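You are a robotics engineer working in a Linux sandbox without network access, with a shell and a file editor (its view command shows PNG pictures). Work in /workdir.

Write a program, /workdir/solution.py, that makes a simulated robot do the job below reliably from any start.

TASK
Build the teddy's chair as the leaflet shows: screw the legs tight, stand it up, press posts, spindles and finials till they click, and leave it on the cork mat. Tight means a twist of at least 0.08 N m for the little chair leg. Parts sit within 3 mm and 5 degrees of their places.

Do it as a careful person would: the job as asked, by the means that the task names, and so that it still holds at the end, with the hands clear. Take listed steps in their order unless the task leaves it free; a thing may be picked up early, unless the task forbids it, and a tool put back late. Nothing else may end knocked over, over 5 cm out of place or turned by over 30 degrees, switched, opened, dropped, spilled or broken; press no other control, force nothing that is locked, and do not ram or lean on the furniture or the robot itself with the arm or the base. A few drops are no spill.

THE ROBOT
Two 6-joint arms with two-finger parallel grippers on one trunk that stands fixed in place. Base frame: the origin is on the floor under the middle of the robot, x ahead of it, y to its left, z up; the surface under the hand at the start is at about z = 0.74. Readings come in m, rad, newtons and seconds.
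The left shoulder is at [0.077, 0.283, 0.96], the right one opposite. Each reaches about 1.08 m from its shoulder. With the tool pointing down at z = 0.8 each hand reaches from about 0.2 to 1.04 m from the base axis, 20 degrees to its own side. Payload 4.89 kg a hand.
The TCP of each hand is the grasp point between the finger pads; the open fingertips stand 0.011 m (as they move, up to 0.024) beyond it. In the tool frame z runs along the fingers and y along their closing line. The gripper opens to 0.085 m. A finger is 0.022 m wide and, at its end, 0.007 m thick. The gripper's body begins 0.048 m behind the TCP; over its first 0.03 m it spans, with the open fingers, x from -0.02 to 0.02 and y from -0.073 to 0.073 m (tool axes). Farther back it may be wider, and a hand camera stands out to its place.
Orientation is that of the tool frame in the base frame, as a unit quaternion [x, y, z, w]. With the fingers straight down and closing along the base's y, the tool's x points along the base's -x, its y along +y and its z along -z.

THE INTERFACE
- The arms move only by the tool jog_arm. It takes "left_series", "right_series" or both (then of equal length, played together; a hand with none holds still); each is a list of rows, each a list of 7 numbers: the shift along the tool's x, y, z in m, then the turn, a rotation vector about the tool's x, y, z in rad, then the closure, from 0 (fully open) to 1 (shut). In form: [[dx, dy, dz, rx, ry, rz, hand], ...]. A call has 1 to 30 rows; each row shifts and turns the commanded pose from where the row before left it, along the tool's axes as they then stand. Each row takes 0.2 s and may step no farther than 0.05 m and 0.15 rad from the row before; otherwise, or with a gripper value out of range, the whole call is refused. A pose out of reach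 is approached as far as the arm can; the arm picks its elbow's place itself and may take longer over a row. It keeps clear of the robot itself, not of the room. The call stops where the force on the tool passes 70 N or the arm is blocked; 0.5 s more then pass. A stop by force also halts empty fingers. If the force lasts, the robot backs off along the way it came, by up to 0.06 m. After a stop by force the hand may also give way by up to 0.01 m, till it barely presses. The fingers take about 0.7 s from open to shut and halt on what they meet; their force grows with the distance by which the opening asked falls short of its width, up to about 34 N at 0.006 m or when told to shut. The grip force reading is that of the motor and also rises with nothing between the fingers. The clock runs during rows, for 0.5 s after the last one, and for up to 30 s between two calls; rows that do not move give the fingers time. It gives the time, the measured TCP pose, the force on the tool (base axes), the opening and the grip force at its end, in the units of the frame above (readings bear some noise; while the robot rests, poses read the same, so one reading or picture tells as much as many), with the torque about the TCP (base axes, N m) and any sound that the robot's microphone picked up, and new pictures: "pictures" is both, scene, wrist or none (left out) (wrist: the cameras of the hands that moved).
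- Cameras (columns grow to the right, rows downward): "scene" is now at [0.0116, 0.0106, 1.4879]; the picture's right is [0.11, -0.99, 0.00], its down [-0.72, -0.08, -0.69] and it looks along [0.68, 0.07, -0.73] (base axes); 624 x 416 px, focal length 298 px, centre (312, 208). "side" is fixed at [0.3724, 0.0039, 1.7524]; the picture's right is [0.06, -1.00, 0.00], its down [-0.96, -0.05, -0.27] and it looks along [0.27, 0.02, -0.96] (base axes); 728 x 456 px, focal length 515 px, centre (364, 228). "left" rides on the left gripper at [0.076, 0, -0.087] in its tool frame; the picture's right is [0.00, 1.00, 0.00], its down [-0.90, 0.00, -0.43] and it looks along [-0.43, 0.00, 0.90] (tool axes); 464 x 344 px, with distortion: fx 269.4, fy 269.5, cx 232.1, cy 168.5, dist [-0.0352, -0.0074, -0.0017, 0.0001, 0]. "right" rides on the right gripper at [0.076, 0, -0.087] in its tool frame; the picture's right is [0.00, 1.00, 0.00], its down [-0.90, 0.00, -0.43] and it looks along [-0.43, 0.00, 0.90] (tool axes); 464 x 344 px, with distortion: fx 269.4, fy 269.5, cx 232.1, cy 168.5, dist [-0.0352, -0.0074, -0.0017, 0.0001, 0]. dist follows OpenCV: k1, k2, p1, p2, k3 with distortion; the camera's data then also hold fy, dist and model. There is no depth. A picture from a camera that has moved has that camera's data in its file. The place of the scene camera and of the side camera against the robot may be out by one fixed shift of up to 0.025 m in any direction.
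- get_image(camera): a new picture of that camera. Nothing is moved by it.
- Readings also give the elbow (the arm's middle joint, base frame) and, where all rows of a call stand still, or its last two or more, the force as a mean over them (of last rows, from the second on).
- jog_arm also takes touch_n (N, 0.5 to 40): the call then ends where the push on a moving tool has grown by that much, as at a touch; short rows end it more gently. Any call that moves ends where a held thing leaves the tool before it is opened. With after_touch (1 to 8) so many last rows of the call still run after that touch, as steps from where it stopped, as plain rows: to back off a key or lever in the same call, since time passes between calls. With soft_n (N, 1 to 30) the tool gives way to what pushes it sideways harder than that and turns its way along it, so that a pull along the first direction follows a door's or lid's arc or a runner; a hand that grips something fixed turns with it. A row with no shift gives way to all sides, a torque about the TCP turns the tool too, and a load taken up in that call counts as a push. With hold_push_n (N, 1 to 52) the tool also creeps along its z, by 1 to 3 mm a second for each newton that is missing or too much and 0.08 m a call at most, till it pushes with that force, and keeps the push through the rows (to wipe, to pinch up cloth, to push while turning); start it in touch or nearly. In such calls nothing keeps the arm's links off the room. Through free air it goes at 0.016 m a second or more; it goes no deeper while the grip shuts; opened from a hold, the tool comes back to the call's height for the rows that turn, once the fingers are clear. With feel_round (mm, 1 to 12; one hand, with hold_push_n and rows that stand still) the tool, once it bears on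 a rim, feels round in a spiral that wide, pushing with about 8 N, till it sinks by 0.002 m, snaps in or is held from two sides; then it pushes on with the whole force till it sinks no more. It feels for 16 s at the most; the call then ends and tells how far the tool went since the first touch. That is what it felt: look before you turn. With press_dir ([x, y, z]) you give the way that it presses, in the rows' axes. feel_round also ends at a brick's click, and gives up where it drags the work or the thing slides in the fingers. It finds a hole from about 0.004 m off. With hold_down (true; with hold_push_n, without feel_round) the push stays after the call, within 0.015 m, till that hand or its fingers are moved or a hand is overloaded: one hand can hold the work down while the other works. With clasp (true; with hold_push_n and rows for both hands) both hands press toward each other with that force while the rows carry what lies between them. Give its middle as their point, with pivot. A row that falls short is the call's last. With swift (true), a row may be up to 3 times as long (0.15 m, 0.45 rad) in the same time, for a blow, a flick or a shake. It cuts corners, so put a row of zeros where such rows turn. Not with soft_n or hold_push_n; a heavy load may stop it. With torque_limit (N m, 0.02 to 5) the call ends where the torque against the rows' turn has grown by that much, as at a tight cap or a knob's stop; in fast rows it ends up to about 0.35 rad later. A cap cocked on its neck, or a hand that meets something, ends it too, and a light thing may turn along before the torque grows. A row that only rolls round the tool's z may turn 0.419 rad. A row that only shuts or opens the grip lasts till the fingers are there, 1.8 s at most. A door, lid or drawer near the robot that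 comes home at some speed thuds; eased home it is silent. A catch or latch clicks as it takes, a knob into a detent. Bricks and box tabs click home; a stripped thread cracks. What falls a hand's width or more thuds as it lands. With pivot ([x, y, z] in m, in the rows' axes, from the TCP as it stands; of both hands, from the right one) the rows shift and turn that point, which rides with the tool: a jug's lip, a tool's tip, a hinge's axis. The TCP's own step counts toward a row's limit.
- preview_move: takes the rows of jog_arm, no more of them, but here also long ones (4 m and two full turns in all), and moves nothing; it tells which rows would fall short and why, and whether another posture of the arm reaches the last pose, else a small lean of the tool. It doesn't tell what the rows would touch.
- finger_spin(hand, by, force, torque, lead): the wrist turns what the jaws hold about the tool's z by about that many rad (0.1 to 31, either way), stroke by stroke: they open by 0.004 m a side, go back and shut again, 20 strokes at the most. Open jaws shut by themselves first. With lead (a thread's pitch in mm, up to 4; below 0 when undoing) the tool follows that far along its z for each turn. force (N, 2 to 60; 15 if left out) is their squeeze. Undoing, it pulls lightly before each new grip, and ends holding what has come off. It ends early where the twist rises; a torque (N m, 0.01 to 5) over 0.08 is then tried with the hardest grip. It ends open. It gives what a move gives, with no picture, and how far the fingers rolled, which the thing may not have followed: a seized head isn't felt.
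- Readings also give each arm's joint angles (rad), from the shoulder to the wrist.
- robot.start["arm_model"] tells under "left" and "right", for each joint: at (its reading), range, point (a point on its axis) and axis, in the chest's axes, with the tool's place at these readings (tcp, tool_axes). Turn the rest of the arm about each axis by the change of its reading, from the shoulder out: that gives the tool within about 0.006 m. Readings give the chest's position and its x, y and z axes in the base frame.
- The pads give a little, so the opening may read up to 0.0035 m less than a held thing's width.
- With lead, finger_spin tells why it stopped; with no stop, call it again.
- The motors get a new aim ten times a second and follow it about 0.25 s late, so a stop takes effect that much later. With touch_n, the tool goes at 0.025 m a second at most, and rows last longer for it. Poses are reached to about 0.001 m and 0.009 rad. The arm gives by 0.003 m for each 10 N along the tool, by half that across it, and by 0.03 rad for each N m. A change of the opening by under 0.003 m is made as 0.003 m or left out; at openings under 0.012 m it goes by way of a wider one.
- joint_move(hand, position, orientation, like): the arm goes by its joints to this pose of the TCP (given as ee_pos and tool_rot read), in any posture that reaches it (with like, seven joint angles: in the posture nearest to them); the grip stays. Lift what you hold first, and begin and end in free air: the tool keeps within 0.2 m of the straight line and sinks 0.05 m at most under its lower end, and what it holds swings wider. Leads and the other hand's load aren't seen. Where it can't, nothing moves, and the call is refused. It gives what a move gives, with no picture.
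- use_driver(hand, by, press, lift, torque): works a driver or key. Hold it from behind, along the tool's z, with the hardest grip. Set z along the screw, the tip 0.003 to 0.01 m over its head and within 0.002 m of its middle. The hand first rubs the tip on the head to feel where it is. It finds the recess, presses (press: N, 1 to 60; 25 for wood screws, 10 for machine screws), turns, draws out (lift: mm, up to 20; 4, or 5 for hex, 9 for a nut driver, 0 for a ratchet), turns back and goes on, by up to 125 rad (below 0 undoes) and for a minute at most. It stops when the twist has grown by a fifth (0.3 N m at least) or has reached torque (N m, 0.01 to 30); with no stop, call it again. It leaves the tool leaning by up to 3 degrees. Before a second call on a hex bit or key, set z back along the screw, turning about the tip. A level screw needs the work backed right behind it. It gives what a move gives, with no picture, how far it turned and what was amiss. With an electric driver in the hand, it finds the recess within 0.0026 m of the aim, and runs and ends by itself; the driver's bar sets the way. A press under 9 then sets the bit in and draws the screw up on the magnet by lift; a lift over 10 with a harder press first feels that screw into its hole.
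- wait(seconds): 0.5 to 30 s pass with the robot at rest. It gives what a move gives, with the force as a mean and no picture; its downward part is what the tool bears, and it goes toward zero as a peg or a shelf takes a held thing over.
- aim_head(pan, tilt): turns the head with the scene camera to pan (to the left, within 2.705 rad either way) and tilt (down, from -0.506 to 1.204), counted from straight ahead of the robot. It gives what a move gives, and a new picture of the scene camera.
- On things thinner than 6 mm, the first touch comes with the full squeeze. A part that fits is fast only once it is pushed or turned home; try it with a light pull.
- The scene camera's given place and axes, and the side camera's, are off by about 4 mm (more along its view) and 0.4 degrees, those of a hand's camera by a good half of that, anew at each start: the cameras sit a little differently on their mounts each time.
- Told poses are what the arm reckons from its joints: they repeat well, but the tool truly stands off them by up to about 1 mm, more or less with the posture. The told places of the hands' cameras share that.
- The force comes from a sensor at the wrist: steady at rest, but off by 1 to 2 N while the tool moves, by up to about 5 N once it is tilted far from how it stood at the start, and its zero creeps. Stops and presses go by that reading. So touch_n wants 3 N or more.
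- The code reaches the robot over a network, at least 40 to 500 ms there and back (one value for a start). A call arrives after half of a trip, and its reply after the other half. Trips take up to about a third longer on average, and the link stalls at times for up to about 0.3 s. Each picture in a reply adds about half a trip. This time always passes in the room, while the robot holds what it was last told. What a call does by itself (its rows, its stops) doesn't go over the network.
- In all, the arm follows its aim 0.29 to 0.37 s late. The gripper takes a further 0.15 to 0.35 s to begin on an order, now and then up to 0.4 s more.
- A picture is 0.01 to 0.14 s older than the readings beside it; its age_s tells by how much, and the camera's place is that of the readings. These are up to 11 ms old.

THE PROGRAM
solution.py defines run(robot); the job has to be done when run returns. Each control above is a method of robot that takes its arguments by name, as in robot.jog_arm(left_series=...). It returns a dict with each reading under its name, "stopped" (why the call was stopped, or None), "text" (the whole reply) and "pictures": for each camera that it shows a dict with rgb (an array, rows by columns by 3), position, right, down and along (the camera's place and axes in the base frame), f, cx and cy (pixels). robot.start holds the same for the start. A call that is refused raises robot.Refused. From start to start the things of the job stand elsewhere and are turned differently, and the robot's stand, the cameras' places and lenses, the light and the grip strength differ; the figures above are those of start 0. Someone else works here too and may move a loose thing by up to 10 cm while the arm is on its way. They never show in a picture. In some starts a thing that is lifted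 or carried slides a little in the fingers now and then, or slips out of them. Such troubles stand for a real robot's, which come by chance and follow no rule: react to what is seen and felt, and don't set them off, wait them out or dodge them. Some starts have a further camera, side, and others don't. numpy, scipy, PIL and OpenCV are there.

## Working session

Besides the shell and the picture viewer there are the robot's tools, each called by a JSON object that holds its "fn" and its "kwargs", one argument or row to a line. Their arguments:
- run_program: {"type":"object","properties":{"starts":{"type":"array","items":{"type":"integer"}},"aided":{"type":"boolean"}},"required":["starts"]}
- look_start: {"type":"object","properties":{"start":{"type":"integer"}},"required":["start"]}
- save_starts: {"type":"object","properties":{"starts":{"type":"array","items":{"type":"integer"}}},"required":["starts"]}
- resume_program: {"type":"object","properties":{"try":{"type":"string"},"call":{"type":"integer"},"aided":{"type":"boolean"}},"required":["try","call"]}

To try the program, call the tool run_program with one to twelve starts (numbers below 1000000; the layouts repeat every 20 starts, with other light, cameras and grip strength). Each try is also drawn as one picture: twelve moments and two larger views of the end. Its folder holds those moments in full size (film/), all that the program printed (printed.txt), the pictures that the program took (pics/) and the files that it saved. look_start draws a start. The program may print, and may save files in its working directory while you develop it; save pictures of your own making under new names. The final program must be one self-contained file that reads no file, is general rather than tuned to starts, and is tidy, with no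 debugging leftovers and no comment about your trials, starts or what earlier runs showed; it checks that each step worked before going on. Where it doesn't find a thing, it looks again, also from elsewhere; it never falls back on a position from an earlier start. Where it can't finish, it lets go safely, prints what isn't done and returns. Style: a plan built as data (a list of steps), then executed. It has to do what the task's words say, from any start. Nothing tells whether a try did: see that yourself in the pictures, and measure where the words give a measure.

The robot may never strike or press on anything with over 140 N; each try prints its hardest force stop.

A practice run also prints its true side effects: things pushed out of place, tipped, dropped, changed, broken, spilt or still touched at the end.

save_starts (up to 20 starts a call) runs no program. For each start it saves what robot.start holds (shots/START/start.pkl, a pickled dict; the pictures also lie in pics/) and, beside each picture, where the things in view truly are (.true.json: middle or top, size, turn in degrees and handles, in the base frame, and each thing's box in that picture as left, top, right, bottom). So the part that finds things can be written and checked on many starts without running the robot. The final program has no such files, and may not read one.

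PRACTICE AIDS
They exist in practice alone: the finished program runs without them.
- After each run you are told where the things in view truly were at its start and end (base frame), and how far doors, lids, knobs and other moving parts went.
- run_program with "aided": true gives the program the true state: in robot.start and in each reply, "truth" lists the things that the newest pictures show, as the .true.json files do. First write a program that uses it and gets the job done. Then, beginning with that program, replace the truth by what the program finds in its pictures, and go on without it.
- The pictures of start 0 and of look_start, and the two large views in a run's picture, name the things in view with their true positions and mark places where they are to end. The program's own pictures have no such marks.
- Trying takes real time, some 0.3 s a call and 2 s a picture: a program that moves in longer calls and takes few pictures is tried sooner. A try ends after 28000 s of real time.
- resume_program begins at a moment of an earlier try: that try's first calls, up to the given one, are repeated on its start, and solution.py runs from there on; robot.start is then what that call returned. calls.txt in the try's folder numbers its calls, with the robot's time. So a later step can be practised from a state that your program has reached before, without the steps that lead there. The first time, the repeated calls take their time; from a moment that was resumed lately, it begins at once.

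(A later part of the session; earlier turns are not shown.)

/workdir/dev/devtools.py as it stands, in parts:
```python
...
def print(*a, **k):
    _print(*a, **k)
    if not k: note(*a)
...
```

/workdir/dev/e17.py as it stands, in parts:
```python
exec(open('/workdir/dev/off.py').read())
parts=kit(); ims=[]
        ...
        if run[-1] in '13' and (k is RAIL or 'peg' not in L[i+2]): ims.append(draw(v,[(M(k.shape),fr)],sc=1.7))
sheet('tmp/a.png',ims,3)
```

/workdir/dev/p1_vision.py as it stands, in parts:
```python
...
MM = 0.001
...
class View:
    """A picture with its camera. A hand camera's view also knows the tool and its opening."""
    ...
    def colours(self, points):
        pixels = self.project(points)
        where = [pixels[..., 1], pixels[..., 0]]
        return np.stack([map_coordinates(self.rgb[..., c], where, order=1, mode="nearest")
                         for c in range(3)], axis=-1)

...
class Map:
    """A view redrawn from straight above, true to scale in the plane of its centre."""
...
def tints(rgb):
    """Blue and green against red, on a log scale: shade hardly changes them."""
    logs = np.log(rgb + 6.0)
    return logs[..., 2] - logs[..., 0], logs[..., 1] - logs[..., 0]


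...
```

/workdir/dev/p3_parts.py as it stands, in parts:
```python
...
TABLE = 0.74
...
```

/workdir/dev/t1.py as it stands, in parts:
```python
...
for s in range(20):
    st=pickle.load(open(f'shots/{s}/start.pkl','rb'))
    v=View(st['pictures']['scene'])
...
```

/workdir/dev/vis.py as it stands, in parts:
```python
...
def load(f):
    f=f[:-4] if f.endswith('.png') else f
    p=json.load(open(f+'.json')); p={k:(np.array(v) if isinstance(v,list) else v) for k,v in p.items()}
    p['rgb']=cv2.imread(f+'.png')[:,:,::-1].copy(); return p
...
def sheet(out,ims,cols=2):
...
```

```bash
cd /workdir; sed -n 1,300p dev/p4_job.py
```

```text
# ---------------------------------------------------------------- the job

PARKING_HEIGHT = 1.08
STROKE = 2.8
THREAD_TURN, THREAD_DEPTH = 25.1, 4 * MM
SNAP_DEPTH = 2 * MM
ELBOW_UP = [0.0, 0.0, 0.0, 1.8, 1.8, 1.57, 0.0]
HAND_LEVEL = [0.0, 0.0, 0.0, 2.0, 0.4, -1.57, 1.57]


class Job:
    """What is known of the table, and the things that can be done on it."""

    def __init__(self, robot):
        self.body = Body(robot)
        self.left, self.right = Arm(self.body, "left"), Arm(self.body, "right")
        self.parts = kit()
        self.trays, self.mat, self.seat = {}, None, None
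        self.standing = False

    # ---- where things are

    def arm_for(self, part):
        return self.left if part.side == "left" else self.right

    def frame_of(self, part):
        arm = self.arm_for(part)
        if arm.load is part:
            return arm.tool @ arm.held
        if part.fitted:
            return self.seat @ part.home
        return part.stray or self.trays[part.side] @ part.slot

    def parts_on_seat(self):
        return [part for part in self.parts if part.fitted and (part.kind is not LEG or not self.standing)]

    def blinds(self, frame, but=()):
        """The parts near frame that may hide it, in that frame."""
        known = [part for part in self.parts if part not in but and (part.kind is not LEG or not self.standing)]
        return [(part.kind.shape, frame.inverse() @ self.frame_of(part)) for part in known
                if self.frame_of(part).distance_to(frame) < 0.22]

    def chair_model(self):
        members = self.parts_on_seat()
        seat = SEAT_FACE if self.standing else SEAT_UNDERSIDE
        return Model([(seat, Frame())] + [(part.kind.shape, part.home) for part in members],
                     self.blinds(self.seat, members))

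    def clear_height(self, arm):
        """The height at which the hand, with what it carries, passes over everything."""
        tops = [self.frame_of(part).origin[2] + part.kind.shape.top for part in self.parts
                if part is not arm.load and (part.kind is not LEG or not self.standing)]
        below = FINGER_REACH if arm.load is None else max(FINGER_REACH, arm.held.origin[2] - arm.load.kind.shape.bottom)
        return max(*tops, self.seat.origin[2]) + below + 20 * MM

    def go(self, arm, target):
        self.park(self.right if arm is self.left else self.left)
        arm.travel(target, self.clear_height(arm))

    def park(self, arm):
        place = Frame([0.5, arm.sign * 0.5, PARKING_HEIGHT], pointing_down())
        if not arm.is_at(place):
            arm.travel(place, max(PARKING_HEIGHT, self.clear_height(arm) if self.seat else 0))

    # ---- getting to know the table

    def survey(self):
        """Finds the mat and the trays roughly, with the head camera."""
        self.park(self.left)
        self.park(self.right)
        for pan, tilt in ((0.0, 0.85), (0.2, 0.7), (-0.2, 1.0)):
            view = View(self.body.do("aim_head", pan=pan, tilt=tilt)["pictures"]["scene"])
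            chart = Map(view, np.array([0.7, 0, TABLE + 10 * MM]), np.array([0.3, 0.75]), 4 * MM)
            middle = chart.seen & np.all(np.abs(chart.points[..., :2] - [0.72, 0]) < [0.2, 0.55], axis=-1)
            blue, green = (tint - np.median(tint[middle]) for tint in tints(chart.rgb))
            mat, share = match_rectangle(chart, (green < -0.14) & (blue < -0.15), MAT_SIZE)
            shares = [share]
            for arm in (self.left, self.right):
                side = arm.sign * (chart.points[..., 1] - mat.origin[1]) > 0
                tray, share = match_rectangle(chart, (blue > 0.35) & (green < blue) & side, TRAY_SIZE)
                self.trays[arm.side] = tray.at_height(TRAY_TOP)
                shares.append(share)
            log("survey", mat, self.trays, np.array(shares))
            if min(shares) > 0.4:
                self.mat = mat.at_height(MAT_TOP)
                self.seat = self.mat.raised(SEAT_THICKNESS)
                return
        raise Trouble("the mat and the trays are not to be seen")

    def find_seat(self, arm):
        """Looks for the seat all about where it was, from one place after another."""
        for aside in (0, 90, -90):
            place = self.seat.shifted(mm(0, aside, 0)).at_height(max(self.clear_height(arm), 1.0 + 0.06 * self.standing))
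            self.go(arm, arm.within_reach(Frame(place.origin, pointing_down(arm.bearing(place.origin)))))
            view = arm.look()
            fit = find_level([view], self.chair_model(), self.seat, 130 * MM, 44)
            fit = max((find_level([view], self.chair_model(), fit.frame @ Frame.level((0, 0, 0), yaw), 6 * MM, 2, FLOATING)
                       for yaw in (0, 180)), key=lambda found: found.share)
            log("find seat", fit, self.seat)
            if fit.share > 0.55:
                self.seat = fit.frame.at_height(self.seat.origin[2])
                return
        raise Trouble("the seat is not to be seen")

    def calibrate(self, side):
        """Finds how a hand camera truly sits, from views of the seat's holes all round."""
        arm = self.left if side == "left" else self.right
        arm.aim_opening(FULL_OPENING)
        self.find_seat(arm)
        views, sights = [], []
        for yaw, height in ((-70, 190), (-120, 95), (0, 95), (120, 95), (70, 190)):
            axes = pointing_down(arm.bearing(self.seat.origin) + yaw)
            arm.travel(arm.within_reach(Frame(self.seat.origin + mm(0, 0, height), axes)), 0.0)
            view = arm.look()
            seat = find_level([view], Model.of(SEAT_UNDERSIDE), self.seat, 15 * MM, 2, FLOATING).frame
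            for k, hole in enumerate(LEG_HOLES * [1, 1, 0], 1):
                fit = fit_outline([view], Model.of(SEAT_UNDERSIDE, groups=slice(k, k + 1)), seat, SHIFT, (2.5, 1.5))
                if fit.shares[0] > 0.8:
                    sights.append((view, hole, view.project(fit.frame(hole))))
            views.append(view)
        check(len(sights) >= 12, "too few of the seat's holes were seen")

        def unpack(values):
            mount = Frame(CAMERA_PLACE + values[:3], CAMERA_AXES @ Rotation.from_rotvec(values[3:6]).as_matrix())
            return mount, self.seat @ Frame.level([*values[6:8], 0], np.degrees(values[8]))

        def misses(values):
            mount, seat = unpack(values)
            errors = [view.project(seat(hole), view.tool @ mount) - pixel for view, hole, pixel in sights]
            return np.r_[np.ravel(errors), values[:3] * 0.2 / (2 * MM), values[3:6] * 0.2 / 0.005]

        result = least_squares(misses, np.zeros(9), loss="soft_l1", f_scale=0.3, x_scale=MM)
        log("calib", arm.side, len(sights), result.x[:3] / MM, np.degrees(result.x[3:6]), np.percentile(np.abs(result.fun), [50, 80, 100]))
        check(np.percentile(np.abs(result.fun), 80) < 0.6, "the views of the seat do not agree")
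        arm.mount, self.seat = unpack(result.x)
        for view in views:
            view.camera = view.tool @ arm.mount
        fit = find_level(views, Model.of(MAT), self.mat, 60 * MM, 6)
        log("mat", fit, self.seat); truth()
        if fit.share > 0.3:
            self.mat = fit.frame

    def find_tray(self, side):
        arm = self.left if side == "left" else self.right
        for aside in (0, 80, -80):
            tray = self.trays[side]
            self.go(arm, arm.within_reach(Frame(tray(mm(0, aside, 240)), pointing_down(tray.yaw, -15))))
            view = arm.look()
            chart = Map(view, tray.origin, 0.25, 2.5 * MM)
            blue, green = tints(chart.rgb)
            warm = np.percentile(blue[chart.seen], 35)
            tray, _ = match_rectangle(chart, (blue > warm + 0.35) & (green - blue < 0.4), TRAY_SIZE)
            fit = find_level([view], Model.of(TRAY, self.blinds(tray)), tray, 12 * MM, 4)
            log("tray", side, fit)
            if fit.share > 0.5:
                self.trays[side] = fit.frame
                return
        raise Trouble(f"the {side} tray is not to be seen")

    # ---- taking a part

    def locate(self, part):
        """Looks at the part from above and gives its frame."""
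        arm, kind = self.arm_for(part), part.kind
        guess = self.frame_of(part)
        above = guess @ self.grip_for(part, guess).at_height(max(kind.shape.top + 45 * MM, 110 * MM))
        self.go(arm, arm.within_reach(above))
        view = arm.look()
        tray = self.trays[part.side]
        fit = fit_outline([view], Model.of(TRAY, self.blinds(tray)), tray)
        log("tray", round(fit.share, 2), (fit.frame(part.slot.origin) - tray(part.slot.origin)) / MM)
        if fit.share > 0.6:
            self.trays[part.side] = fit.frame
        guess = self.frame_of(part)
        blinds = self.blinds(guess, [part]) + [(TRAY, guess.inverse() @ self.trays[part.side])]
        turning = 0 if isinstance(kind.shape, Lathe) else 6
        fit = find_level([view], Model.of(kind.shape, blinds), guess, 6 * MM, turning)
        log("part", kind.name, round(fit.share, 2), guess.local(fit.frame.origin) / MM, round(wrap(fit.frame.yaw - guess.yaw), 2))
        if fit.share < 0.45:
            self.go(arm, arm.within_reach(above.at_height(1.0)))
            view = arm.look()
            shifts = grid(110 * MM, 110 * MM, 0, step=2 * MM)
            for other in self.parts:
                if other is not part and other.kind is kind:
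                    shifts = shifts[np.linalg.norm(guess.origin + shifts - self.frame_of(other).origin, axis=1) > 15 * MM]
            model = Model.of(kind.shape)
            frames = [guess.at_height(z) @ Frame.level((0, 0, 0), yaw) for z in (TRAY_TOP, TABLE, guess.origin[2]) for yaw in (range(-30, 31, 3) if turning else [0])]
            frame, rating = search_outline([view], model, frames, shifts)
            fit = find_level([view], model, frame, 4 * MM, turning)
            log("searched", fit, rating)
            if fit.share > 0.5:
                part.stray = fit.frame
            raise Trouble(f"a {kind.name} is not where it was")
        return guess if turning == 0 and guess.distance_to(fit.frame) < 1.5 * MM else fit.frame

    def grip_for(self, part, frame):
        """The part's usual grip, or the opposite one where the wrist cannot turn that far."""
        if abs(self.arm_for(part).twist_for(frame @ part.grip)) < ROLL_RANGE:
            return part.grip
        return Frame.level((0, 0, 0), 180) @ part.grip

    def pick(self, part):
        arm, kind = self.arm_for(part), part.kind
        arm.aim_opening(kind.width + 18 * MM)
        frame = self.locate(part)
        grip = self.grip_for(part, frame)
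        arm.move(frame @ grip.at_height(max(kind.shape.top, kind.hold) + FINGER_REACH + 8 * MM), pace=0.025)
        check(not arm.lower_to((frame @ grip).origin[2], touch=6, pace=4 * MM), f"something is in the way of a {kind.name}")
        arm.settle(frame @ grip)
        width = arm.grip(0)
        log("grip", width)
        if abs(width - kind.width) > 2.5 * MM:
            arm.grip(kind.width + 18 * MM)
            raise Trouble(f"the hand did not get a good hold of a {kind.name}")
        arm.load = part
        arm.held = Frame(arm.tool.local(frame.origin) * [1, 0, 1], grip.axes.T)
        arm.slide(UP * 24 * MM, 6 * MM)
        return grip is part.grip

    def fetch(self, part):
        """Takes the part up with the camera on its proper side, setting it down turned if need be."""
        arm = self.arm_for(part)
        while arm.load is not part and not self.pick(part):
            spare = self.trays[part.side] @ Frame.level(mm(50, 22, 0), 90)
            down = spare @ arm.held.inverse()
            arm.travel(down.raised(8 * MM), down.origin[2] + 40 * MM)
            check(arm.lower_to(down.origin[2] - 4 * MM), f"a {part.kind.name} found no rest on the tray")
            part.stray = spare
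            self.let_go(arm)

    def let_go(self, arm):
        part, frame = arm.load, self.frame_of(arm.load)
        arm.grip(part.kind.width + 14 * MM)
        arm.load = None
        top = frame.origin[2] + part.kind.shape.top
        arm.slide(UP * (top + FINGER_REACH + 12 * MM - arm.tool.origin[2]), 20 * MM)

    # ---- fitting a part

    def tool_at_home(self, part):
        return self.seat @ part.home @ self.arm_for(part).held.inverse()

    def follow_seat(self, arm, view):
        fit = find_level([view], self.chair_model(), self.seat, 10 * MM, 6)
        log("seat", round(fit.share, 2), fit.frame, self.seat.local(fit.frame.origin) / MM)
        if fit.share > 0.55:
            self.seat = fit.frame
        else:
            self.find_seat(arm)
        return fit.share > 0.55

    def follow_load(self, arm, view):
        """Sees how the part now sits in the fingers."""
        kind = arm.load.kind
        free = (2, 3, 4) if isinstance(kind.shape, Lathe) else (0, 1, 4, 5)
        pivot = Frame(UP * (arm.held.origin[2] - 6 * MM) * isinstance(kind.shape, Lathe))
        fit = fit_outline([view], Model([(kind.shape, pivot.inverse())]), view.tool @ arm.held @ pivot, free, reaches=(3, 1.5, 1))
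        fit = fit._replace(frame=fit.frame @ pivot.inverse())
        held = view.tool.inverse() @ fit.frame
        log("held", round(fit.share, 2), arm.held.origin / MM, (held.origin - arm.held.origin) / MM, np.degrees(Rotation.from_matrix(arm.held.axes.T @ held.axes).as_rotvec()), arm.opening); truth(arm)
        if kind is ARMREST:
            fit = fit_outline([view], Model.of(kind.shape, groups=slice(2, 4)), fit.frame, SHIFT, (1, 0.8))
            arm.held = view.tool.inverse() @ fit.frame
        if kind is LEG:
            fit = fit_outline([view], Model.of(LEG_COLLAR_SHAPE), view.tool @ arm.held, SHIFT, (2.5, 1.5, 1))
            log("collar", fit.share, (fit.frame.origin - view.tool(arm.held.origin)) / MM)
            if fit.share > 0.5:
                arm.held = view.tool.inverse() @ fit.frame

    def bring(self, part):
        """Fetches the part and holds it a little over its place, with both freshly seen."""
        arm = self.arm_for(part)
        self.fetch(part)
        for _ in range(2):
            self.go(arm, arm.within_reach(self.tool_at_home(part).raised(part.kind.lead + 22 * MM)))
            view = arm.look()
            if self.follow_seat(arm, view):
                break
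        else:
            raise Trouble("the seat is not seen well enough")
        self.follow_load(arm, view)
        above = self.tool_at_home(part).raised(part.kind.lead + 5 * MM)
        arm.move(above.raised(10 * MM), pace=0.02)
        arm.settle(above.raised(10 * MM), arm.held.origin, MM)
        if not arm.lower_to(above.origin[2], pace=3 * MM):
            arm.settle(above, arm.held.origin, 0.35 * MM if part.kind is LEG else 0.6 * MM, tries=8)

    def set_in(self, part, rest):
        """Brings the part and lowers it until it rests about so high over its place."""
        arm = self.arm_for(part)
        self.bring(part)
        home = self.tool_at_home(part).origin[2]
        free = arm.reading("force")[2]
        touched = arm.lower_to(home - 3 * MM)
        log("touch", touched, (arm.tool.origin - self.tool_at_home(part).origin) / MM)
        if touched and arm.tool.origin[2] > home + rest + 2.5 * MM:
            arm.play([arm.row()] * 6, hold_push_n=8, feel_round=3)
            log("felt", (arm.tool.origin - self.tool_at_home(part).origin) / MM)
```

```bash
cd /workdir; sed -n 300,600p dev/p4_job.py; cat dev/off.py dev/views.py dev/show.sh; nproc; free -g
```

```text
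            log("felt", (arm.tool.origin - self.tool_at_home(part).origin) / MM)
        if touched and arm.tool.origin[2] > home + rest + 2.5 * MM and isinstance(part.kind.shape, Lathe):
            self.gauge(part)
            raise Trouble(f"a {part.kind.name} did not go in")
        check(touched and arm.tool.origin[2] < home + rest + 2.5 * MM, f"a {part.kind.name} did not go in")
        return free

    def gauge(self, part):
        """Touches down beside the part's place, to feel how far it sticks out of the fingers."""
        arm = self.arm_for(part)
        place = self.seat @ part.home
        inward = self.seat.axes @ unit(part.home.origin * ([0, -1, 0] if part.kind is FINIAL else [-1, -1, 0]))
        arm.slide(UP * (part.kind.lead + 6 * MM), 6 * MM)
        arm.slide(inward * 16 * MM, 6 * MM)
        if arm.lower_to(self.tool_at_home(part).origin[2] - 5 * MM):
            slide = arm.tool(arm.held.origin)[2] + part.kind.shape.bottom - place.origin[2]
            log("gauge", slide / MM)
            if abs(slide) > 1.5 * MM:
                arm.held = arm.held.raised(slide)

    def screw_in(self, part):
        arm = self.arm_for(part)
        self.set_in(part, THREAD_DEPTH)
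        home, turned = self.seat @ part.home @ part.grip, 0.0
        for _ in range(9):
            start = arm.roll
            tight = arm.play(arm.rolling(STROKE - start), hold_push_n=9, torque_limit=0.16)["stopped"]
            turned += arm.roll - start
            log("turned", round(turned, 2), (arm.tool.origin - home.origin) / MM, arm.reading("ft_torque"), tight)
            if tight:
                break
            arm.grip(30 * MM)
            arm.play(arm.rolling(-STROKE - arm.roll))
            rise = THREAD_DEPTH * max(0, 1 - turned / THREAD_TURN)
            arm.settle(Frame(home.origin + UP * rise, pointing_down(arm.tool.yaw)))
            arm.grip(0)
            arm.held = part.grip.inverse()
        check(tight and arm.tool.origin[2] < home.origin[2] + 2 * MM, "a leg did not come tight")
        part.fitted = True
        self.let_go(arm)

    def press_in(self, part):
        """Presses the part until it clicks: by the grip, then with shut fingers on its top."""
        arm, clicks = self.arm_for(part), self.body.clicks
        if not part.fitted:
            free = self.set_in(part, SNAP_DEPTH)
            self.press(arm, (13, 21), clicks, free)
            part.fitted = True
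            self.let_go(arm)
        if self.body.clicks == clicks:
            top = self.seat @ part.home @ part.grip.at_height(part.kind.shape.top + FINGER_REACH)
            arm.travel(top.raised(16 * MM), self.clear_height(arm))
            self.follow_seat(arm, arm.look())
            top = self.seat @ part.home @ part.grip.at_height(part.kind.shape.top + FINGER_REACH)
            arm.grip(0)
            arm.move(top.raised(8 * MM))
            arm.settle(top.raised(8 * MM))
            free = arm.reading("force")[2]
            check(arm.lower_to(top.origin[2] - 4 * MM), f"a {part.kind.name} is not in its place")
            self.press(arm, (25, 33, 42, 52), clicks, free)
            arm.slide(UP * 20 * MM, 10 * MM)
        check(self.body.clicks > clicks, f"a {part.kind.name} did not click")

    def press(self, arm, forces, clicks, free):
        for force in forces:
            if self.body.clicks > clicks:
                break
            arm.push(force)
            log("push", force, arm.tool.origin / MM, arm.reading("force"))
        arm.ease_off(free)

    def thread_on(self, part):
        """Lowers an armrest over its back post, aiming through its hole, and onto its arm post."""
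        arm = self.arm_for(part)
        self.bring(part)
        post = self.seat @ part.home @ Frame(BIG_HOLE - UP * ARMREST_HEIGHT)

        def over(height, aside=(0, 0)):
            return post @ Frame([*aside, height] - BIG_HOLE) @ arm.held.inverse()

        def height():
            return post.local(arm.tool(hole))[2]

        hole = arm.held(BIG_HOLE)
        arm.lower_to(over(140 * MM).origin[2], touch=3)
        view = arm.look()
        self.follow_load(arm, view)
        hole = arm.held(BIG_HOLE)
        peg = Model.of(POST_HEAD_SHAPE, [(ARMREST_SHAPE, post.inverse() @ view.tool @ arm.held)])
        fit = fit_outline([view], peg, post, SHIFT, (1.5, 1, 0.8))
        log("peg", round(fit.share, 2), post.local(fit.frame.origin) / MM)
        if fit.share > 0.6 and post.distance_to(fit.frame) < 1.5 * MM:
            post = fit.frame
        arm.lower_to(over(RAIL_HEIGHT + 3 * MM).origin[2], touch=3)
        angles = np.radians(np.arange(0, 360, 60))
        for aside in [(0, 0), (0, 0), *0.6 * MM * np.c_[np.cos(angles), np.sin(angles)]]:
            arm.settle(over(RAIL_HEIGHT + 2.5 * MM, aside), hole, 0.25 * MM, tries=10)
            free, blocked = arm.upward_force(), False
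            while height() > RAIL_HEIGHT - 2.5 * MM and not blocked:
                blocked = arm.upward_force(0.8 * MM) - free > 1.2
                trace("step", post.local(arm.tool(hole)) / MM)
            log("thread", post.local(arm.tool(hole)) / MM, blocked)
            if not blocked:
                break
            arm.slide(UP * 2.5 * MM, 3 * MM)
        check(not blocked, "an armrest does not pass over its post")
        for _ in range(3):
            arm.lower_to(over(ARMREST_HEIGHT - 3 * MM).origin[2], touch=3, pace=2 * MM)
            log("down", post.local(arm.tool(hole)) / MM, arm.reading("force")[2] - free)
            if height() < ARMREST_HEIGHT + 2 * MM:
                break
        check(height() < ARMREST_HEIGHT + 2 * MM, "an armrest did not go down onto its posts")
        self.press(arm, (8,), self.body.clicks, free)
        part.fitted = True
        self.let_go(arm)

    def lay_on(self, part):
        arm = self.arm_for(part)
        free = self.set_in(part, 0.0)
        self.press(arm, (10,), self.body.clicks, free)
        part.fitted = True
        self.let_go(arm)

    # ---- moving the whole chair

    def take_by_leg(self, arm, yaw):
        """Grips the first leg of the upturned chair and gives the tool's frame in the seat's."""
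        leg = self.parts[0]
        grasp = Frame(self.seat(leg.home(leg.grip.origin)), pointing_down(yaw))
        arm.aim_opening(45 * MM)
        self.go(arm, grasp.raised(85 * MM))
        check(self.follow_seat(arm, arm.look()), "the seat has moved")
        grasp = Frame(self.seat(leg.home(leg.grip.origin)), pointing_down(yaw))
        arm.move(grasp.raised(75 * MM), grasp, pace=0.025)
        arm.settle(grasp)
        check(abs(arm.grip(0) - LEG.width) < 2.5 * MM, "the hand did not get a good hold of a leg")
        return self.seat.inverse() @ arm.tool

    def draw_near(self):
        """Brings the seat nearer where the left arm could not work at all of its holes."""
        arm, place = self.left, self.seat
        far = min(self.parts[:4], key=lambda leg: arm.spare_reach(place(leg.home.origin)))
        hover = place @ far.home.raised(LEG.hold + LEG.lead + 25 * MM)
        shift = arm.within_reach(hover, 12 * MM).origin - hover.origin
        if np.linalg.norm(shift) < 3 * MM:
            return
        hold = self.take_by_leg(arm, place.yaw + 40)
        arm.slide(UP * 8 * MM, 2 * MM)
        arm.slide(shift, 5 * MM)
        check(arm.lower_to((place @ hold).origin[2] - 4 * MM), "the seat found no rest")
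        self.seat = place.shifted(shift)
        arm.grip(45 * MM)
        arm.slide(UP * 80 * MM, 25 * MM)

    def standing_place(self):
        """Where on the mat both arms reach the standing chair, its back toward the robot."""
        shifts = grid(60 * MM, 60 * MM, 0, step=5 * MM)
        places = []
        for yaw in range(145, 190, 5):
            chair = Frame.level(self.mat.origin + UP * (LEG_SHAPE.top + SEAT_THICKNESS), yaw)
            feet = self.mat.local(chair(LEG_HOLES) + shifts[:, None])[..., :2]
            border = (MAT_SIZE / 2 - np.abs(feet)).min(axis=(1, 2))
            spare = np.min([self.arm_for(part).spare_reach(
                chair(part.home.origin) + UP * (part.kind.hold + part.kind.lead + 22 * MM) + shifts)
                for part in self.parts[4:]], axis=0)
            merit = border + 3 * np.minimum(spare - 14 * MM, 0) - abs(yaw - 165) * 0.2 * MM
            places.append((merit.max(), chair.shifted(shifts[np.argmax(merit)]), border[np.argmax(merit)], spare[np.argmax(merit)]))
        log("place", max(places, key=lambda place: place[0]))
        return max(places, key=lambda place: place[0])[1]

    def stand_up(self):
        """The right hand lifts the chair by a leg; the left takes the seat's edge and turns it over."""
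        left, right = self.left, self.right
        chair = self.standing_place()
        hanging = chair.at_height(0.88)
        level = pointing_down(chair.yaw - 180, 90) @ turn("z", 90)
        leg = self.parts[0].home.origin
        options = []
        for side, change in itertools.product((90, -90), (hanging.yaw - self.seat.yaw) % 360 - np.array([0, 360])):
            yaw = self.seat.yaw + np.degrees(np.arctan2(leg[1], leg[0])) + side
            twist = wrap(yaw - right.bearing(self.seat(leg)))
            options.append((max(abs(twist), abs(twist + change)), yaw, change))
        _, yaw, change = min(options)
        hold = self.take_by_leg(right, yaw)
        left.swing_to(Frame([0.55, 0.35, PARKING_HEIGHT], pointing_down(-20, 90) @ turn("z", 90)), HAND_LEVEL)
        right.slide(UP * 30 * MM, 5 * MM)
        log("lifted", right.reading("force"), right.reading("ft_torque")); truth()
        start = self.seat.at_height(hanging.origin[2])
        right.move(*[Frame.level(start.origin + share * (hanging.origin - start.origin), start.yaw + share * change) @ hold
                     for share in np.linspace(0, 1, 7)], pace=0.025)
        log("turned", right.reading("force"), right.reading("ft_torque")); truth()
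        edge = Frame(hanging(mm(45, 0, -9)), level)
        back = edge.shifted(-level[:, 2] * 0.1)
        left.aim_opening(60 * MM)
        left.move(back.at_height(PARKING_HEIGHT), back)
        left.look()
        left.move(edge, pace=0.02)
        check(abs(left.grip(0) - SEAT_THICKNESS) < 2.5 * MM, "the left hand did not get hold of the seat")
        log("grip", left.opening, left.reading("force"), right.reading("force")); truth()
        right.grip(45 * MM)
        right.slide(UP * 80 * MM, 30 * MM)
        self.park(right)
        left.move(edge.at_height(0.93), pace=0.02)
        left.play([left.row(spin=(0, 0, np.pi / 20))] * 20)
        log("rolled", left.opening); truth()
        home = Frame(chair(mm(45, 0, -9)), level @ turn("z", 180))
        left.move(home.raised(10 * MM), pace=0.02)
        left.settle(home.raised(10 * MM), tolerance=MM)
        left.lower_to(home.origin[2] - 10 * MM, pace=2 * MM)
        log("down", (left.tool.origin - home.origin) / MM); truth()
        self.seat, self.standing = chair, True
        left.grip(45 * MM)
        left.slide(-level[:, 2] * 0.1, 0.02)
        left.move(left.tool.at_height(PARKING_HEIGHT),
                  Frame([0.55, 0.35, PARKING_HEIGHT], pointing_down(-20, 90) @ turn("z", -90)))
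        left.swing_to(Frame([0.5, 0.5, PARKING_HEIGHT], pointing_down()), ELBOW_UP)
        self.find_seat(right)

    def inspect(self):
        self.find_seat(self.left)
        self.park(self.left)
        truth()

    # ---- after trouble

    def recover(self):
        """Lifts both hands clear, and forgets a part that is no longer between the fingers."""
        for arm in (self.left, self.right):
            arm.play([arm.row()] * 3)
            if arm.load and arm.opening < arm.load.kind.width / 2:
                arm.load = None
            rise = self.clear_height(arm) - arm.tool.origin[2]
            if rise > 0:
                arm.slide(UP * rise, 10 * MM)


# ---------------------------------------------------------------- the plan

Step = namedtuple("Step", "name action arguments")
ATTEMPTS = 5


def make_plan(job):
    ways = {LEG: ("screw in", job.screw_in), ARMREST: ("put on", job.thread_on), RAIL: ("put on", job.lay_on)}
    fitting = []
    for number, part in enumerate(job.parts, 1):
        verb, action = ways.get(part.kind, ("press in", job.press_in))
        fitting.append(Step(f"{verb} part {number} ({part.kind.name})", action, (part,)))
    return [
        Step("find the mat and the trays", job.survey, ()),
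        Step("set up the right camera", job.calibrate, ("right",)),
        Step("find the right tray", job.find_tray, ("right",)),
        Step("set up the left camera", job.calibrate, ("left",)),
        Step("find the left tray", job.find_tray, ("left",)),
        fitting[0],
        Step("bring the seat within reach", job.draw_near, ()),
        *fitting[1:4],
        Step("stand the chair up", job.stand_up, ()),
        *fitting[4:],
        Step("look the chair over", job.inspect, ()),
    ]


def carry_out(job, step):
    for attempt in range(ATTEMPTS):
        try:
            if attempt:
                job.recover()
            step.action(*step.arguments)
            return True
        except Trouble as trouble:
            print(f"{step.name}: {trouble}")
            log("TROUBLE"); truth(wide=True)
    return False


def run(robot):
    job = Job(robot)
    plan = make_plan(job)
    start = restore(job)
    for index, step in enumerate(plan):
        if index < start: continue
        log("STEP", index, step.name)
        if not carry_out(job, step):
            print("Not done:", "; ".join(step.name for step in plan[index:]))
            return
        checkpoint(index + 1)
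    print("The chair is built and stands on the mat.")
# offline helpers
import sys,glob,pickle,time
sys.path.insert(0,'/workdir/dev')
exec(''.join(open(f).read() for f in sorted(glob.glob('/workdir/dev/p[1-3]*.py'))))
from vis import sheet, load, load0
np.set_printoptions(precision=2, suppress=True, linewidth=220)
def log(*a): print(*a)
MOUNT0={'left':Frame(CAMERA_PLACE+mm(-0.08,-0.63,0.09),CAMERA_AXES@Rotation.from_rotvec(np.radians([.22,.11,.24])).as_matrix()),
        'right':Frame(CAMERA_PLACE+mm(.32,-.57,-1.5),CAMERA_AXES@Rotation.from_rotvec(np.radians([.14,.26,-.02])).as_matrix())}
def V(run,n,mount0=False):
    d=pickle.load(open(glob.glob(f'/workdir/runs/{run}/v{int(n):04d}.pkl')[0],'rb'))
    v=View(d['picture'],Frame(*d['tool']),MOUNT0[d['side']] if mount0 else Frame(*d['mount']),d['opening']); v.side=d['side']; v.n=n
    return v
def V0(f):
    p=load0('/workdir/runs/'+f); return View(p)
def draw(view,items,sc=3,box=None,flip=None):
    im=cv2.resize(np.clip(view.rgb[...,::-1],0,255).astype(np.uint8),None,fx=sc,fy=sc,interpolation=cv2.INTER_CUBIC)
    allp=[]
    for model,frame,*col in items:
        for e in model.outline(frame.local(view.camera.origin)):
            P=frame(e.points); px=(view.project(P)+0.5)*sc-0.5; allp.append(px)
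            for q,s in zip(px,view.shows(P)):
                cv2.circle(im,(int(q[0]*16),int(q[1]*16)),14,(col[0] if col else (0,255,0)) if s else (0,0,255),-1,cv2.LINE_AA,4)
    if box=='auto':
        a=np.concatenate(allp); lo=np.maximum(a.min(0)-40,0).astype(int); hi=(a.max(0)+40).astype(int); im=im[lo[1]:hi[1],lo[0]:hi[0]]
    if flip or (flip is None and view.tool is not None): im=im[::-1,::-1]
    return np.ascontiguousarray(im)

def ortho(v,f,xr,yr,res=0.3,z=0):
    x,y=np.meshgrid(np.arange(*xr,res),np.arange(yr[1],yr[0],-res)); P=f(np.stack([x,y,0*x+z],-1)*MM)
    im=np.clip(v.colours(P)[...,::-1],0,255).astype(np.uint8).copy(); ov=im.copy()
    for g in range(int(np.ceil(xr[0]/10))*10,xr[1],10): u=int((g-xr[0])/res); cv2.line(ov,(u,0),(u,im.shape[0]),(255,255,0)); cv2.putText(im,str(g),(u-8,10),0,.3,(255,255,255))
    for g in range(int(np.ceil(yr[0]/10))*10,yr[1],10): u=int((yr[1]-g)/res); cv2.line(ov,(0,u),(im.shape[1],u),(255,255,0)); cv2.putText(im,str(g),(0,u+3),0,.3,(255,255,255))
    return cv2.addWeighted(im,.85,ov,.15,0)

def M(shape,*blinds): return Model([(shape,Frame())],blinds)
def at(h): return Frame([h[0],h[1],0])
def D(run,n): return pickle.load(open(glob.glob(f'/workdir/runs/{run}/v{int(n):04d}.pkl')[0],'rb'))
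def F(x): return Frame(x[1],x[2])
def printed(run): return open((glob.glob(f'/workdir/runs/{run}/log.txt')+glob.glob(f'/workdir/runs/{run}/printed.txt'))[0]).read().split('\n')
import sys,pickle,glob,cv2,numpy as np
# views.py out scale cols run n1 n2 ...
out,sc,cols,run=sys.argv[1],float(sys.argv[2]),int(sys.argv[3]),sys.argv[4]
sys.path.insert(0,'dev'); from vis import sheet
ims=[]
for n in sys.argv[5:]:
    d=pickle.load(open(glob.glob(f'runs/{run}/v{int(n):04d}.pkl')[0],'rb'))
    im=cv2.resize(np.ascontiguousarray(d['picture']['rgb'][::-1,::-1,::-1]),None,fx=sc,fy=sc,interpolation=cv2.INTER_CUBIC)
    cv2.putText(im,f"{n} {d['side']} w={d['opening']}",(5,im.shape[0]-8),0,0.5,(0,255,255),1); ims.append(im)
sheet(out,ims,cols)
#!/bin/bash
cd /workdir; d=${1:-$(ls -d runs/* | tail -1)}; echo $d; sed 's/array(//g; s/, tilt 0.00//g; s/np.float64//g; s/frame=//; s/ mm, / /g; s/  */ /g; s/; the commanded pose.*//' $d/log.txt | cut -c1-${2:-260}
2
               total        used        free      shared  buff/cache   available
Mem:               3           0           3           0           0           3
Swap:              0           0           0
```

```bash
cd /workdir; cat > tmp/tab.py <<'E'
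exec(open('/workdir/dev/off.py').read())
ims=[]
for s in (0,3,6,9,13,17):
    st=pickle.load(open(f'shots/{s}/start.pkl','rb'))
    v=View(st['pictures']['scene'])
    x,y=np.meshgrid(np.arange(1300,200,-3.),np.arange(900,-900,-3.),indexing='ij')
    im=np.clip(v.colours(np.stack([x,y,0*x+740],-1)*MM)[...,::-1],0,255).astype(np.uint8).copy()
    for g in range(300,1300,100):
        u=int((1300-g)/3); cv2.line(im,(0,u),(im.shape[1],u),(255,255,0) if g%500 else (0,0,255),1); cv2.putText(im,str(g),(0,u-2),0,.35,(255,255,255))
    for g in range(-800,900,400):
        u=int((900-g)/3); cv2.line(im,(u,0),(u,im.shape[0]),(255,255,0),1); cv2.putText(im,str(g),(u,10),0,.35,(255,255,255))
    ims.append(im)
sheet('tmp/a.png',ims,2)
E
python3 tmp/tab.py; cat dev/slides.py; python3 dev/slides.py runs/019_start* | cut -c1-200 | head -30; python3 - <<'E'
import json,glob
for t in json.load(open(glob.glob('/workdir/shots/0/pics/*scene*.true.json')[0])) if True else []:
    print(str(t)[:200])
E
```

```text
import sys,re,glob,numpy as np
for d in sys.argv[1:]:
    L=open(d+'/log.txt').read().split('\n'); step=''
    for i,l in enumerate(L):
        if ' STEP ' in l: step=' '.join(l.split()[3:])
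        if 'TRUEHELD [(' in l:
            m=re.search(r'TRUEHELD \[\(array\(\[(.*?)\]\), (\w+)',l); v=np.array([float(x) for x in m.group(1).split(',')]); t=int(m.group(2)); t=min(t,180-t)
            if np.abs(v).max()>1.9 or t>1: print(d[5:],step,'true',v,t,'|',re.sub(r'\s+',' ',L[i-1])[:130])
019_start11 7 screw in part 2 (leg) true [-0.17  0.05 17.6 ] 1 | #82 t=208.3 held 0.45 [ 0.22 -0. 84.3 ] [ 1.55 -0.61 -3.59] [ 0.45 -1.14 -0. ] 0.02
019_start11 13 press in part 7 (arm post) true [0.2  0.41 2.9 ] 0 | #304 t=714.6 held 0.73 [ 0.48 -0. 42. ] [ 0.33 -0.13 2.08] [ 0.21 -0.52 -0. ] 0.0164
019_start15 9 screw in part 4 (leg) true [-0.34  0.75  2.3 ] 0 | #194 t=461.1 held 0.73 [-0.55 0. 85.3 ] [-0.72 -0.18 2.85] [ 0.13 0.53 -0. ] 0.0203
019_start15 9 screw in part 4 (leg) true [-0.94  0.86 -0.09] 2 | #210 t=504.0 held 0.69 [-0.46 0.06 87.5 ] [-2.42 0.82 0.54] [-0.58 1.71 -0. ] 0.0203
019_start15 12 press in part 6 (back post) true [-0.62 -1.17  2.8 ] 0 | #307 t=744.3 held 0.82 [ 0.6 -0. 95.6] [-0.07 0.11 1.33] [-0.07 0.04 0. ] 0.0116
019_start15 15 put on part 9 (armrest) true [-4.73  1.01  0.32] 1 | #363 t=865.5 held 0.36 [ 0.21 0. 21.4 ] [ 0.39 -0.35 -0.03] [ 0. 3.44 -0.95] 0.0252
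019_start15 15 put on part 9 (armrest) true [-5.83  2.02  0.05] 3 | #368 t=872.8 held 0.38 [ 1.14 -1.38 21.4 ] [0.92 1.07 0.06] [-0. 1.45 -0.22] 0.0252
019_start15 15 put on part 9 (armrest) true [-9.88  0.62 -2.16] 36 | #390 t=908.3 held 0.23 [ 2.04 -0.28 21.46] [ 1.33 -0.86 0.11] [-0.02 -2.09 -1.81] 0.0252
019_start15 15 put on part 9 (armrest) true [-10.47   1.76  -1.68] 34 | #396 t=916.7 held 0.21 [ 2.99 -1.27 21.55] [1.1 0.29 0.06] [-0.01 0.76 -1.25] 0.0252
019_start15 15 put on part 9 (armrest) true [-11.6    2.03  -2.55] 34 | #427 t=964.7 held 0.28 [ 3.93 -1.7 21.6 ] [1.57 1.36 0.11] [-0.01 1.65 -0.64] 0.0252
019_start15 15 put on part 9 (armrest) true [-13.54   1.45  -2.86] 35 | #432 t=972.0 held 0.18 [ 5.52 -0.46 21.71] [2.43 0.48 0.29] [0.04 4.9 0.97] 0.0252
019_start15 15 put on part 9 (armrest) true [-16.48   0.93  -3.  ] 39 | #463 t=1020.0 held 0.3 [ 8.7 -0.33 22.13] [-0.66 0.93 -0.09] [-0. -1.43 0.36] 0.0252
019_start15 15 put on part 9 (armrest) true [-15.95  -0.53  -2.3 ] 38 | #467 t=1026.1 held 0.21 [ 7.56 1.68 21.98] [-0.6 0.9 -0.09] [ 0. -0.65 0.64] 0.0252
019_start15 15 put on part 9 (armrest) true [-14.95  -1.4   -3.02] 37 | #489 t=1063.6 held 0.24 [ 6.98 2.53 21.89] [2.36 0.8 0.32] [0.04 4.14 0.96] 0.0252
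019_start15 15 put on part 9 (armrest) true [-17.84  -3.13  -2.97] 41 | #493 t=1069.6 held 0.27 [ 9.46 3.2 22.24] [-1.2 -0.88 -0.27] [-0.02 3.72 -0.93] 0.0252
time_s
things
```

View /workdir/tmp/a.png

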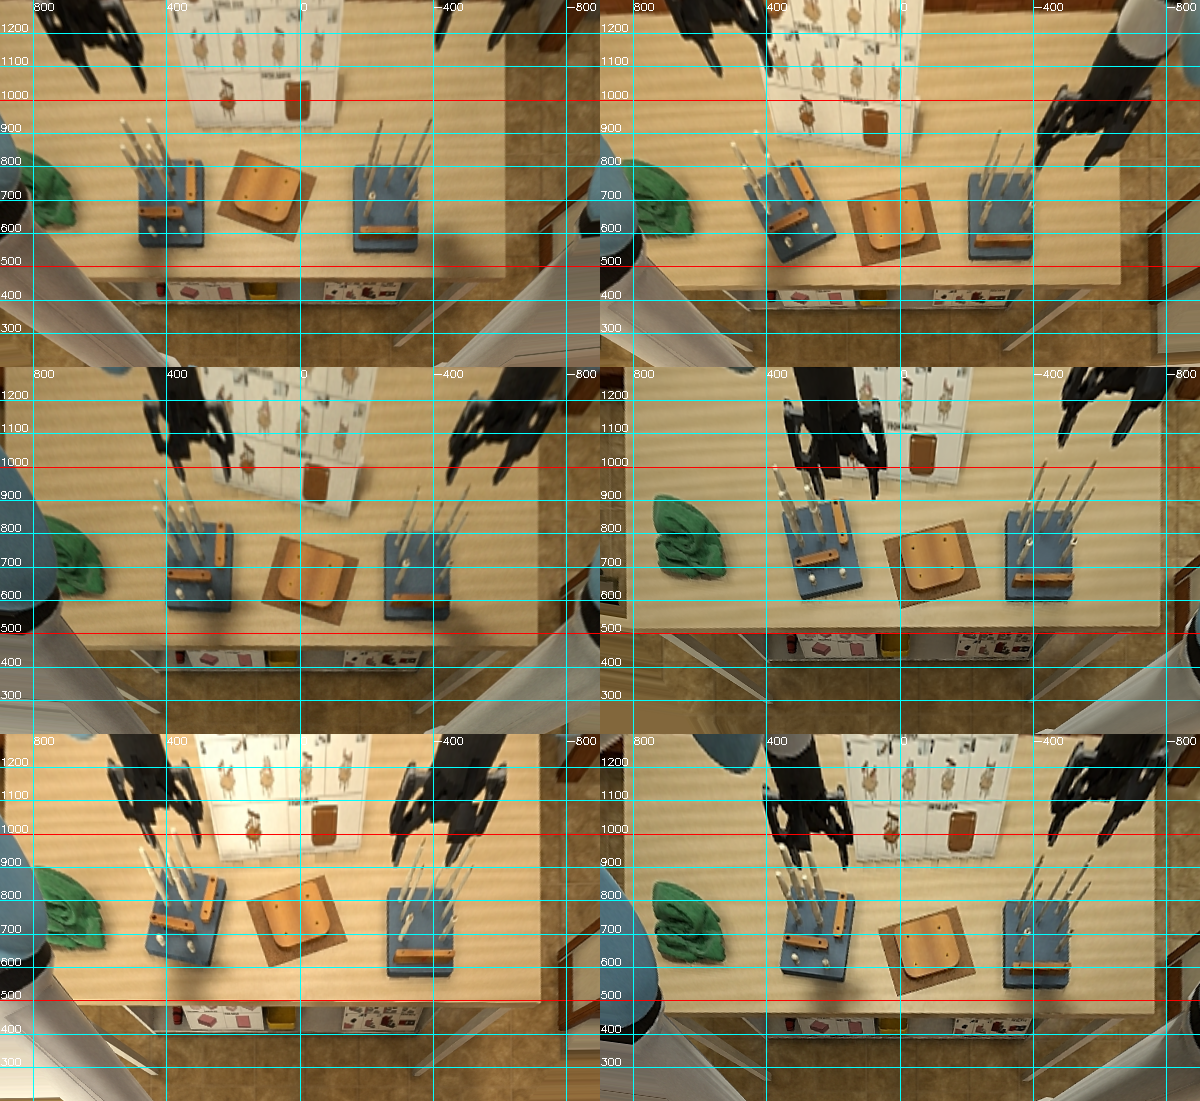

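```bash
cd /workdir; cat > tmp/tab.py <<'E'
exec(open('/workdir/dev/off.py').read())
import json
for s in range(20):
    st=pickle.load(open(f'shots/{s}/start.pkl','rb'))
    T=json.load(open(glob.glob(f'/workdir/shots/{s}/pics/*scene*.true.json')[0]))['things']
    c=lambda t: np.array(t.get('centre',t.get('top')))
    mat=[t for t in T if 'mat' in t['name']][0]; trays=[t for t in T if 'tray' in t['name'] or 'rack' in t['name'] or 'holder' in t['name']]
    if s==0: print([t['name'] for t in T])
    v=View(st['pictures']['scene']); ch=Map(v,np.array([0.8,0,TABLE]),np.array([0.45,0.9]),3*MM)
    b,g=tints(ch.rgb); mid=ch.seen&np.all(np.abs(ch.points[...,:2]-[0.72,0])<[0.2,0.55],axis=-1)
    b-=np.median(b[mid]); g-=np.median(g[mid]); lum=ch.rgb.mean(-1); L=np.median(lum[mid])
    white=(b>0.22)&(g>0.05)&(lum>0.7*L)&(ch.points[...,0]>0.8)&ch.seen
    white=cv2.morphologyEx(white.astype(np.uint8),cv2.MORPH_OPEN,np.ones((5,5)))
    n,lab,stt,_=cv2.connectedComponentsWithStats(cv2.morphologyEx(white,cv2.MORPH_CLOSE,np.ones((7,7)))); k=1+np.argmax(stt[1:,4]); P=ch.points[lab==k]-c(mat)
    near=P[P[:,0]<P[:,0].min()+0.09]
    green=cv2.morphologyEx(((g>0.5)&(g-b>0.25)&ch.seen).astype(np.uint8),cv2.MORPH_OPEN,np.ones((5,5)))>0
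    G=ch.points[green]-c(mat)
    print(s,'mat',(c(mat)[:2]/MM).round(),'leaf x',round(P[:,0].min()/MM),'y',(np.array([near[:,1].min(),near[:,1].max()])/MM).round(),'cloth y',round(G[:,1].min()/MM) if len(G) else None,[(((c(t)-c(mat))[:2]/MM).round(),t['yaw']) for t in trays])
E
python3 tmp/tab.py; ls start0/pics; python3 dev/views.py tmp/a.png 1.25 2 019_start9 318 326; python3 dev/views.py tmp/b.png 1.25 2 019_start14 455 463;  python3 - <<'E'
import cv2,numpy as np
a=np.vstack([cv2.imread('/workdir/tmp/a.png'),cv2.imread('/workdir/tmp/b.png')]); cv2.imwrite('/workdir/tmp/a.png',a)
E
```

```text
['cork mat', 'little chair seat', 'armrest', 'armrest', 'top rail', 'little chair leg', 'little chair leg', 'little chair leg', 'little chair leg', 'back post', 'back post', 'short arm post', 'short arm post', 'back spindle', 'back spindle', 'back spindle']
0 mat [718. 102.] leaf x 208 y [-204.  231.] cloth y None []
1 mat [ 690. -131.] leaf x 191 y [-226.  209.] cloth y None []
2 mat [ 692. -154.] leaf x 183 y [-86. 172.] cloth y None []
3 mat [656.  19.] leaf x 189 y [-55. 359.] cloth y None []
4 mat [757. -58.] leaf x 223 y [-179.  259.] cloth y None []
5 mat [766.  34.] leaf x 181 y [-193.  230.] cloth y None []
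6 mat [664. -36.] leaf x 193 y [-126.  231.] cloth y None []
7 mat [760.  -9.] leaf x 262 y [-192.  240.] cloth y None []
8 mat [744. -89.] leaf x 194 y [-202.  230.] cloth y None []
9 mat [708. -89.] leaf x 260 y [-91. 128.] cloth y None []
10 mat [743. -44.] leaf x 261 y [-136.  251.] cloth y None []
11 mat [660.  -6.] leaf x 218 y [-90. 315.] cloth y None []
12 mat [644.  27.] leaf x 279 y [-174.  267.] cloth y None []
13 mat [759.  11.] leaf x 167 y [-191.  247.] cloth y None []
14 mat [642. -26.] leaf x 239 y [-172.  227.] cloth y None []
15 mat [655. -10.] leaf x 265 y [-212.  169.] cloth y None []
16 mat [663. -54.] leaf x 203 y [-201.  168.] cloth y None []
17 mat [656. -78.] leaf x 276 y [-207.  219.] cloth y None []
18 mat [766. -62.] leaf x 181 y [-229.  197.] cloth y None []
19 mat [739.  45.] leaf x 169 y [-186.  237.] cloth y None []
000_left.json
000_left.png
000_right.json
000_right.png
000_scene.json
000_scene.png
000_side.json
000_side.png
```

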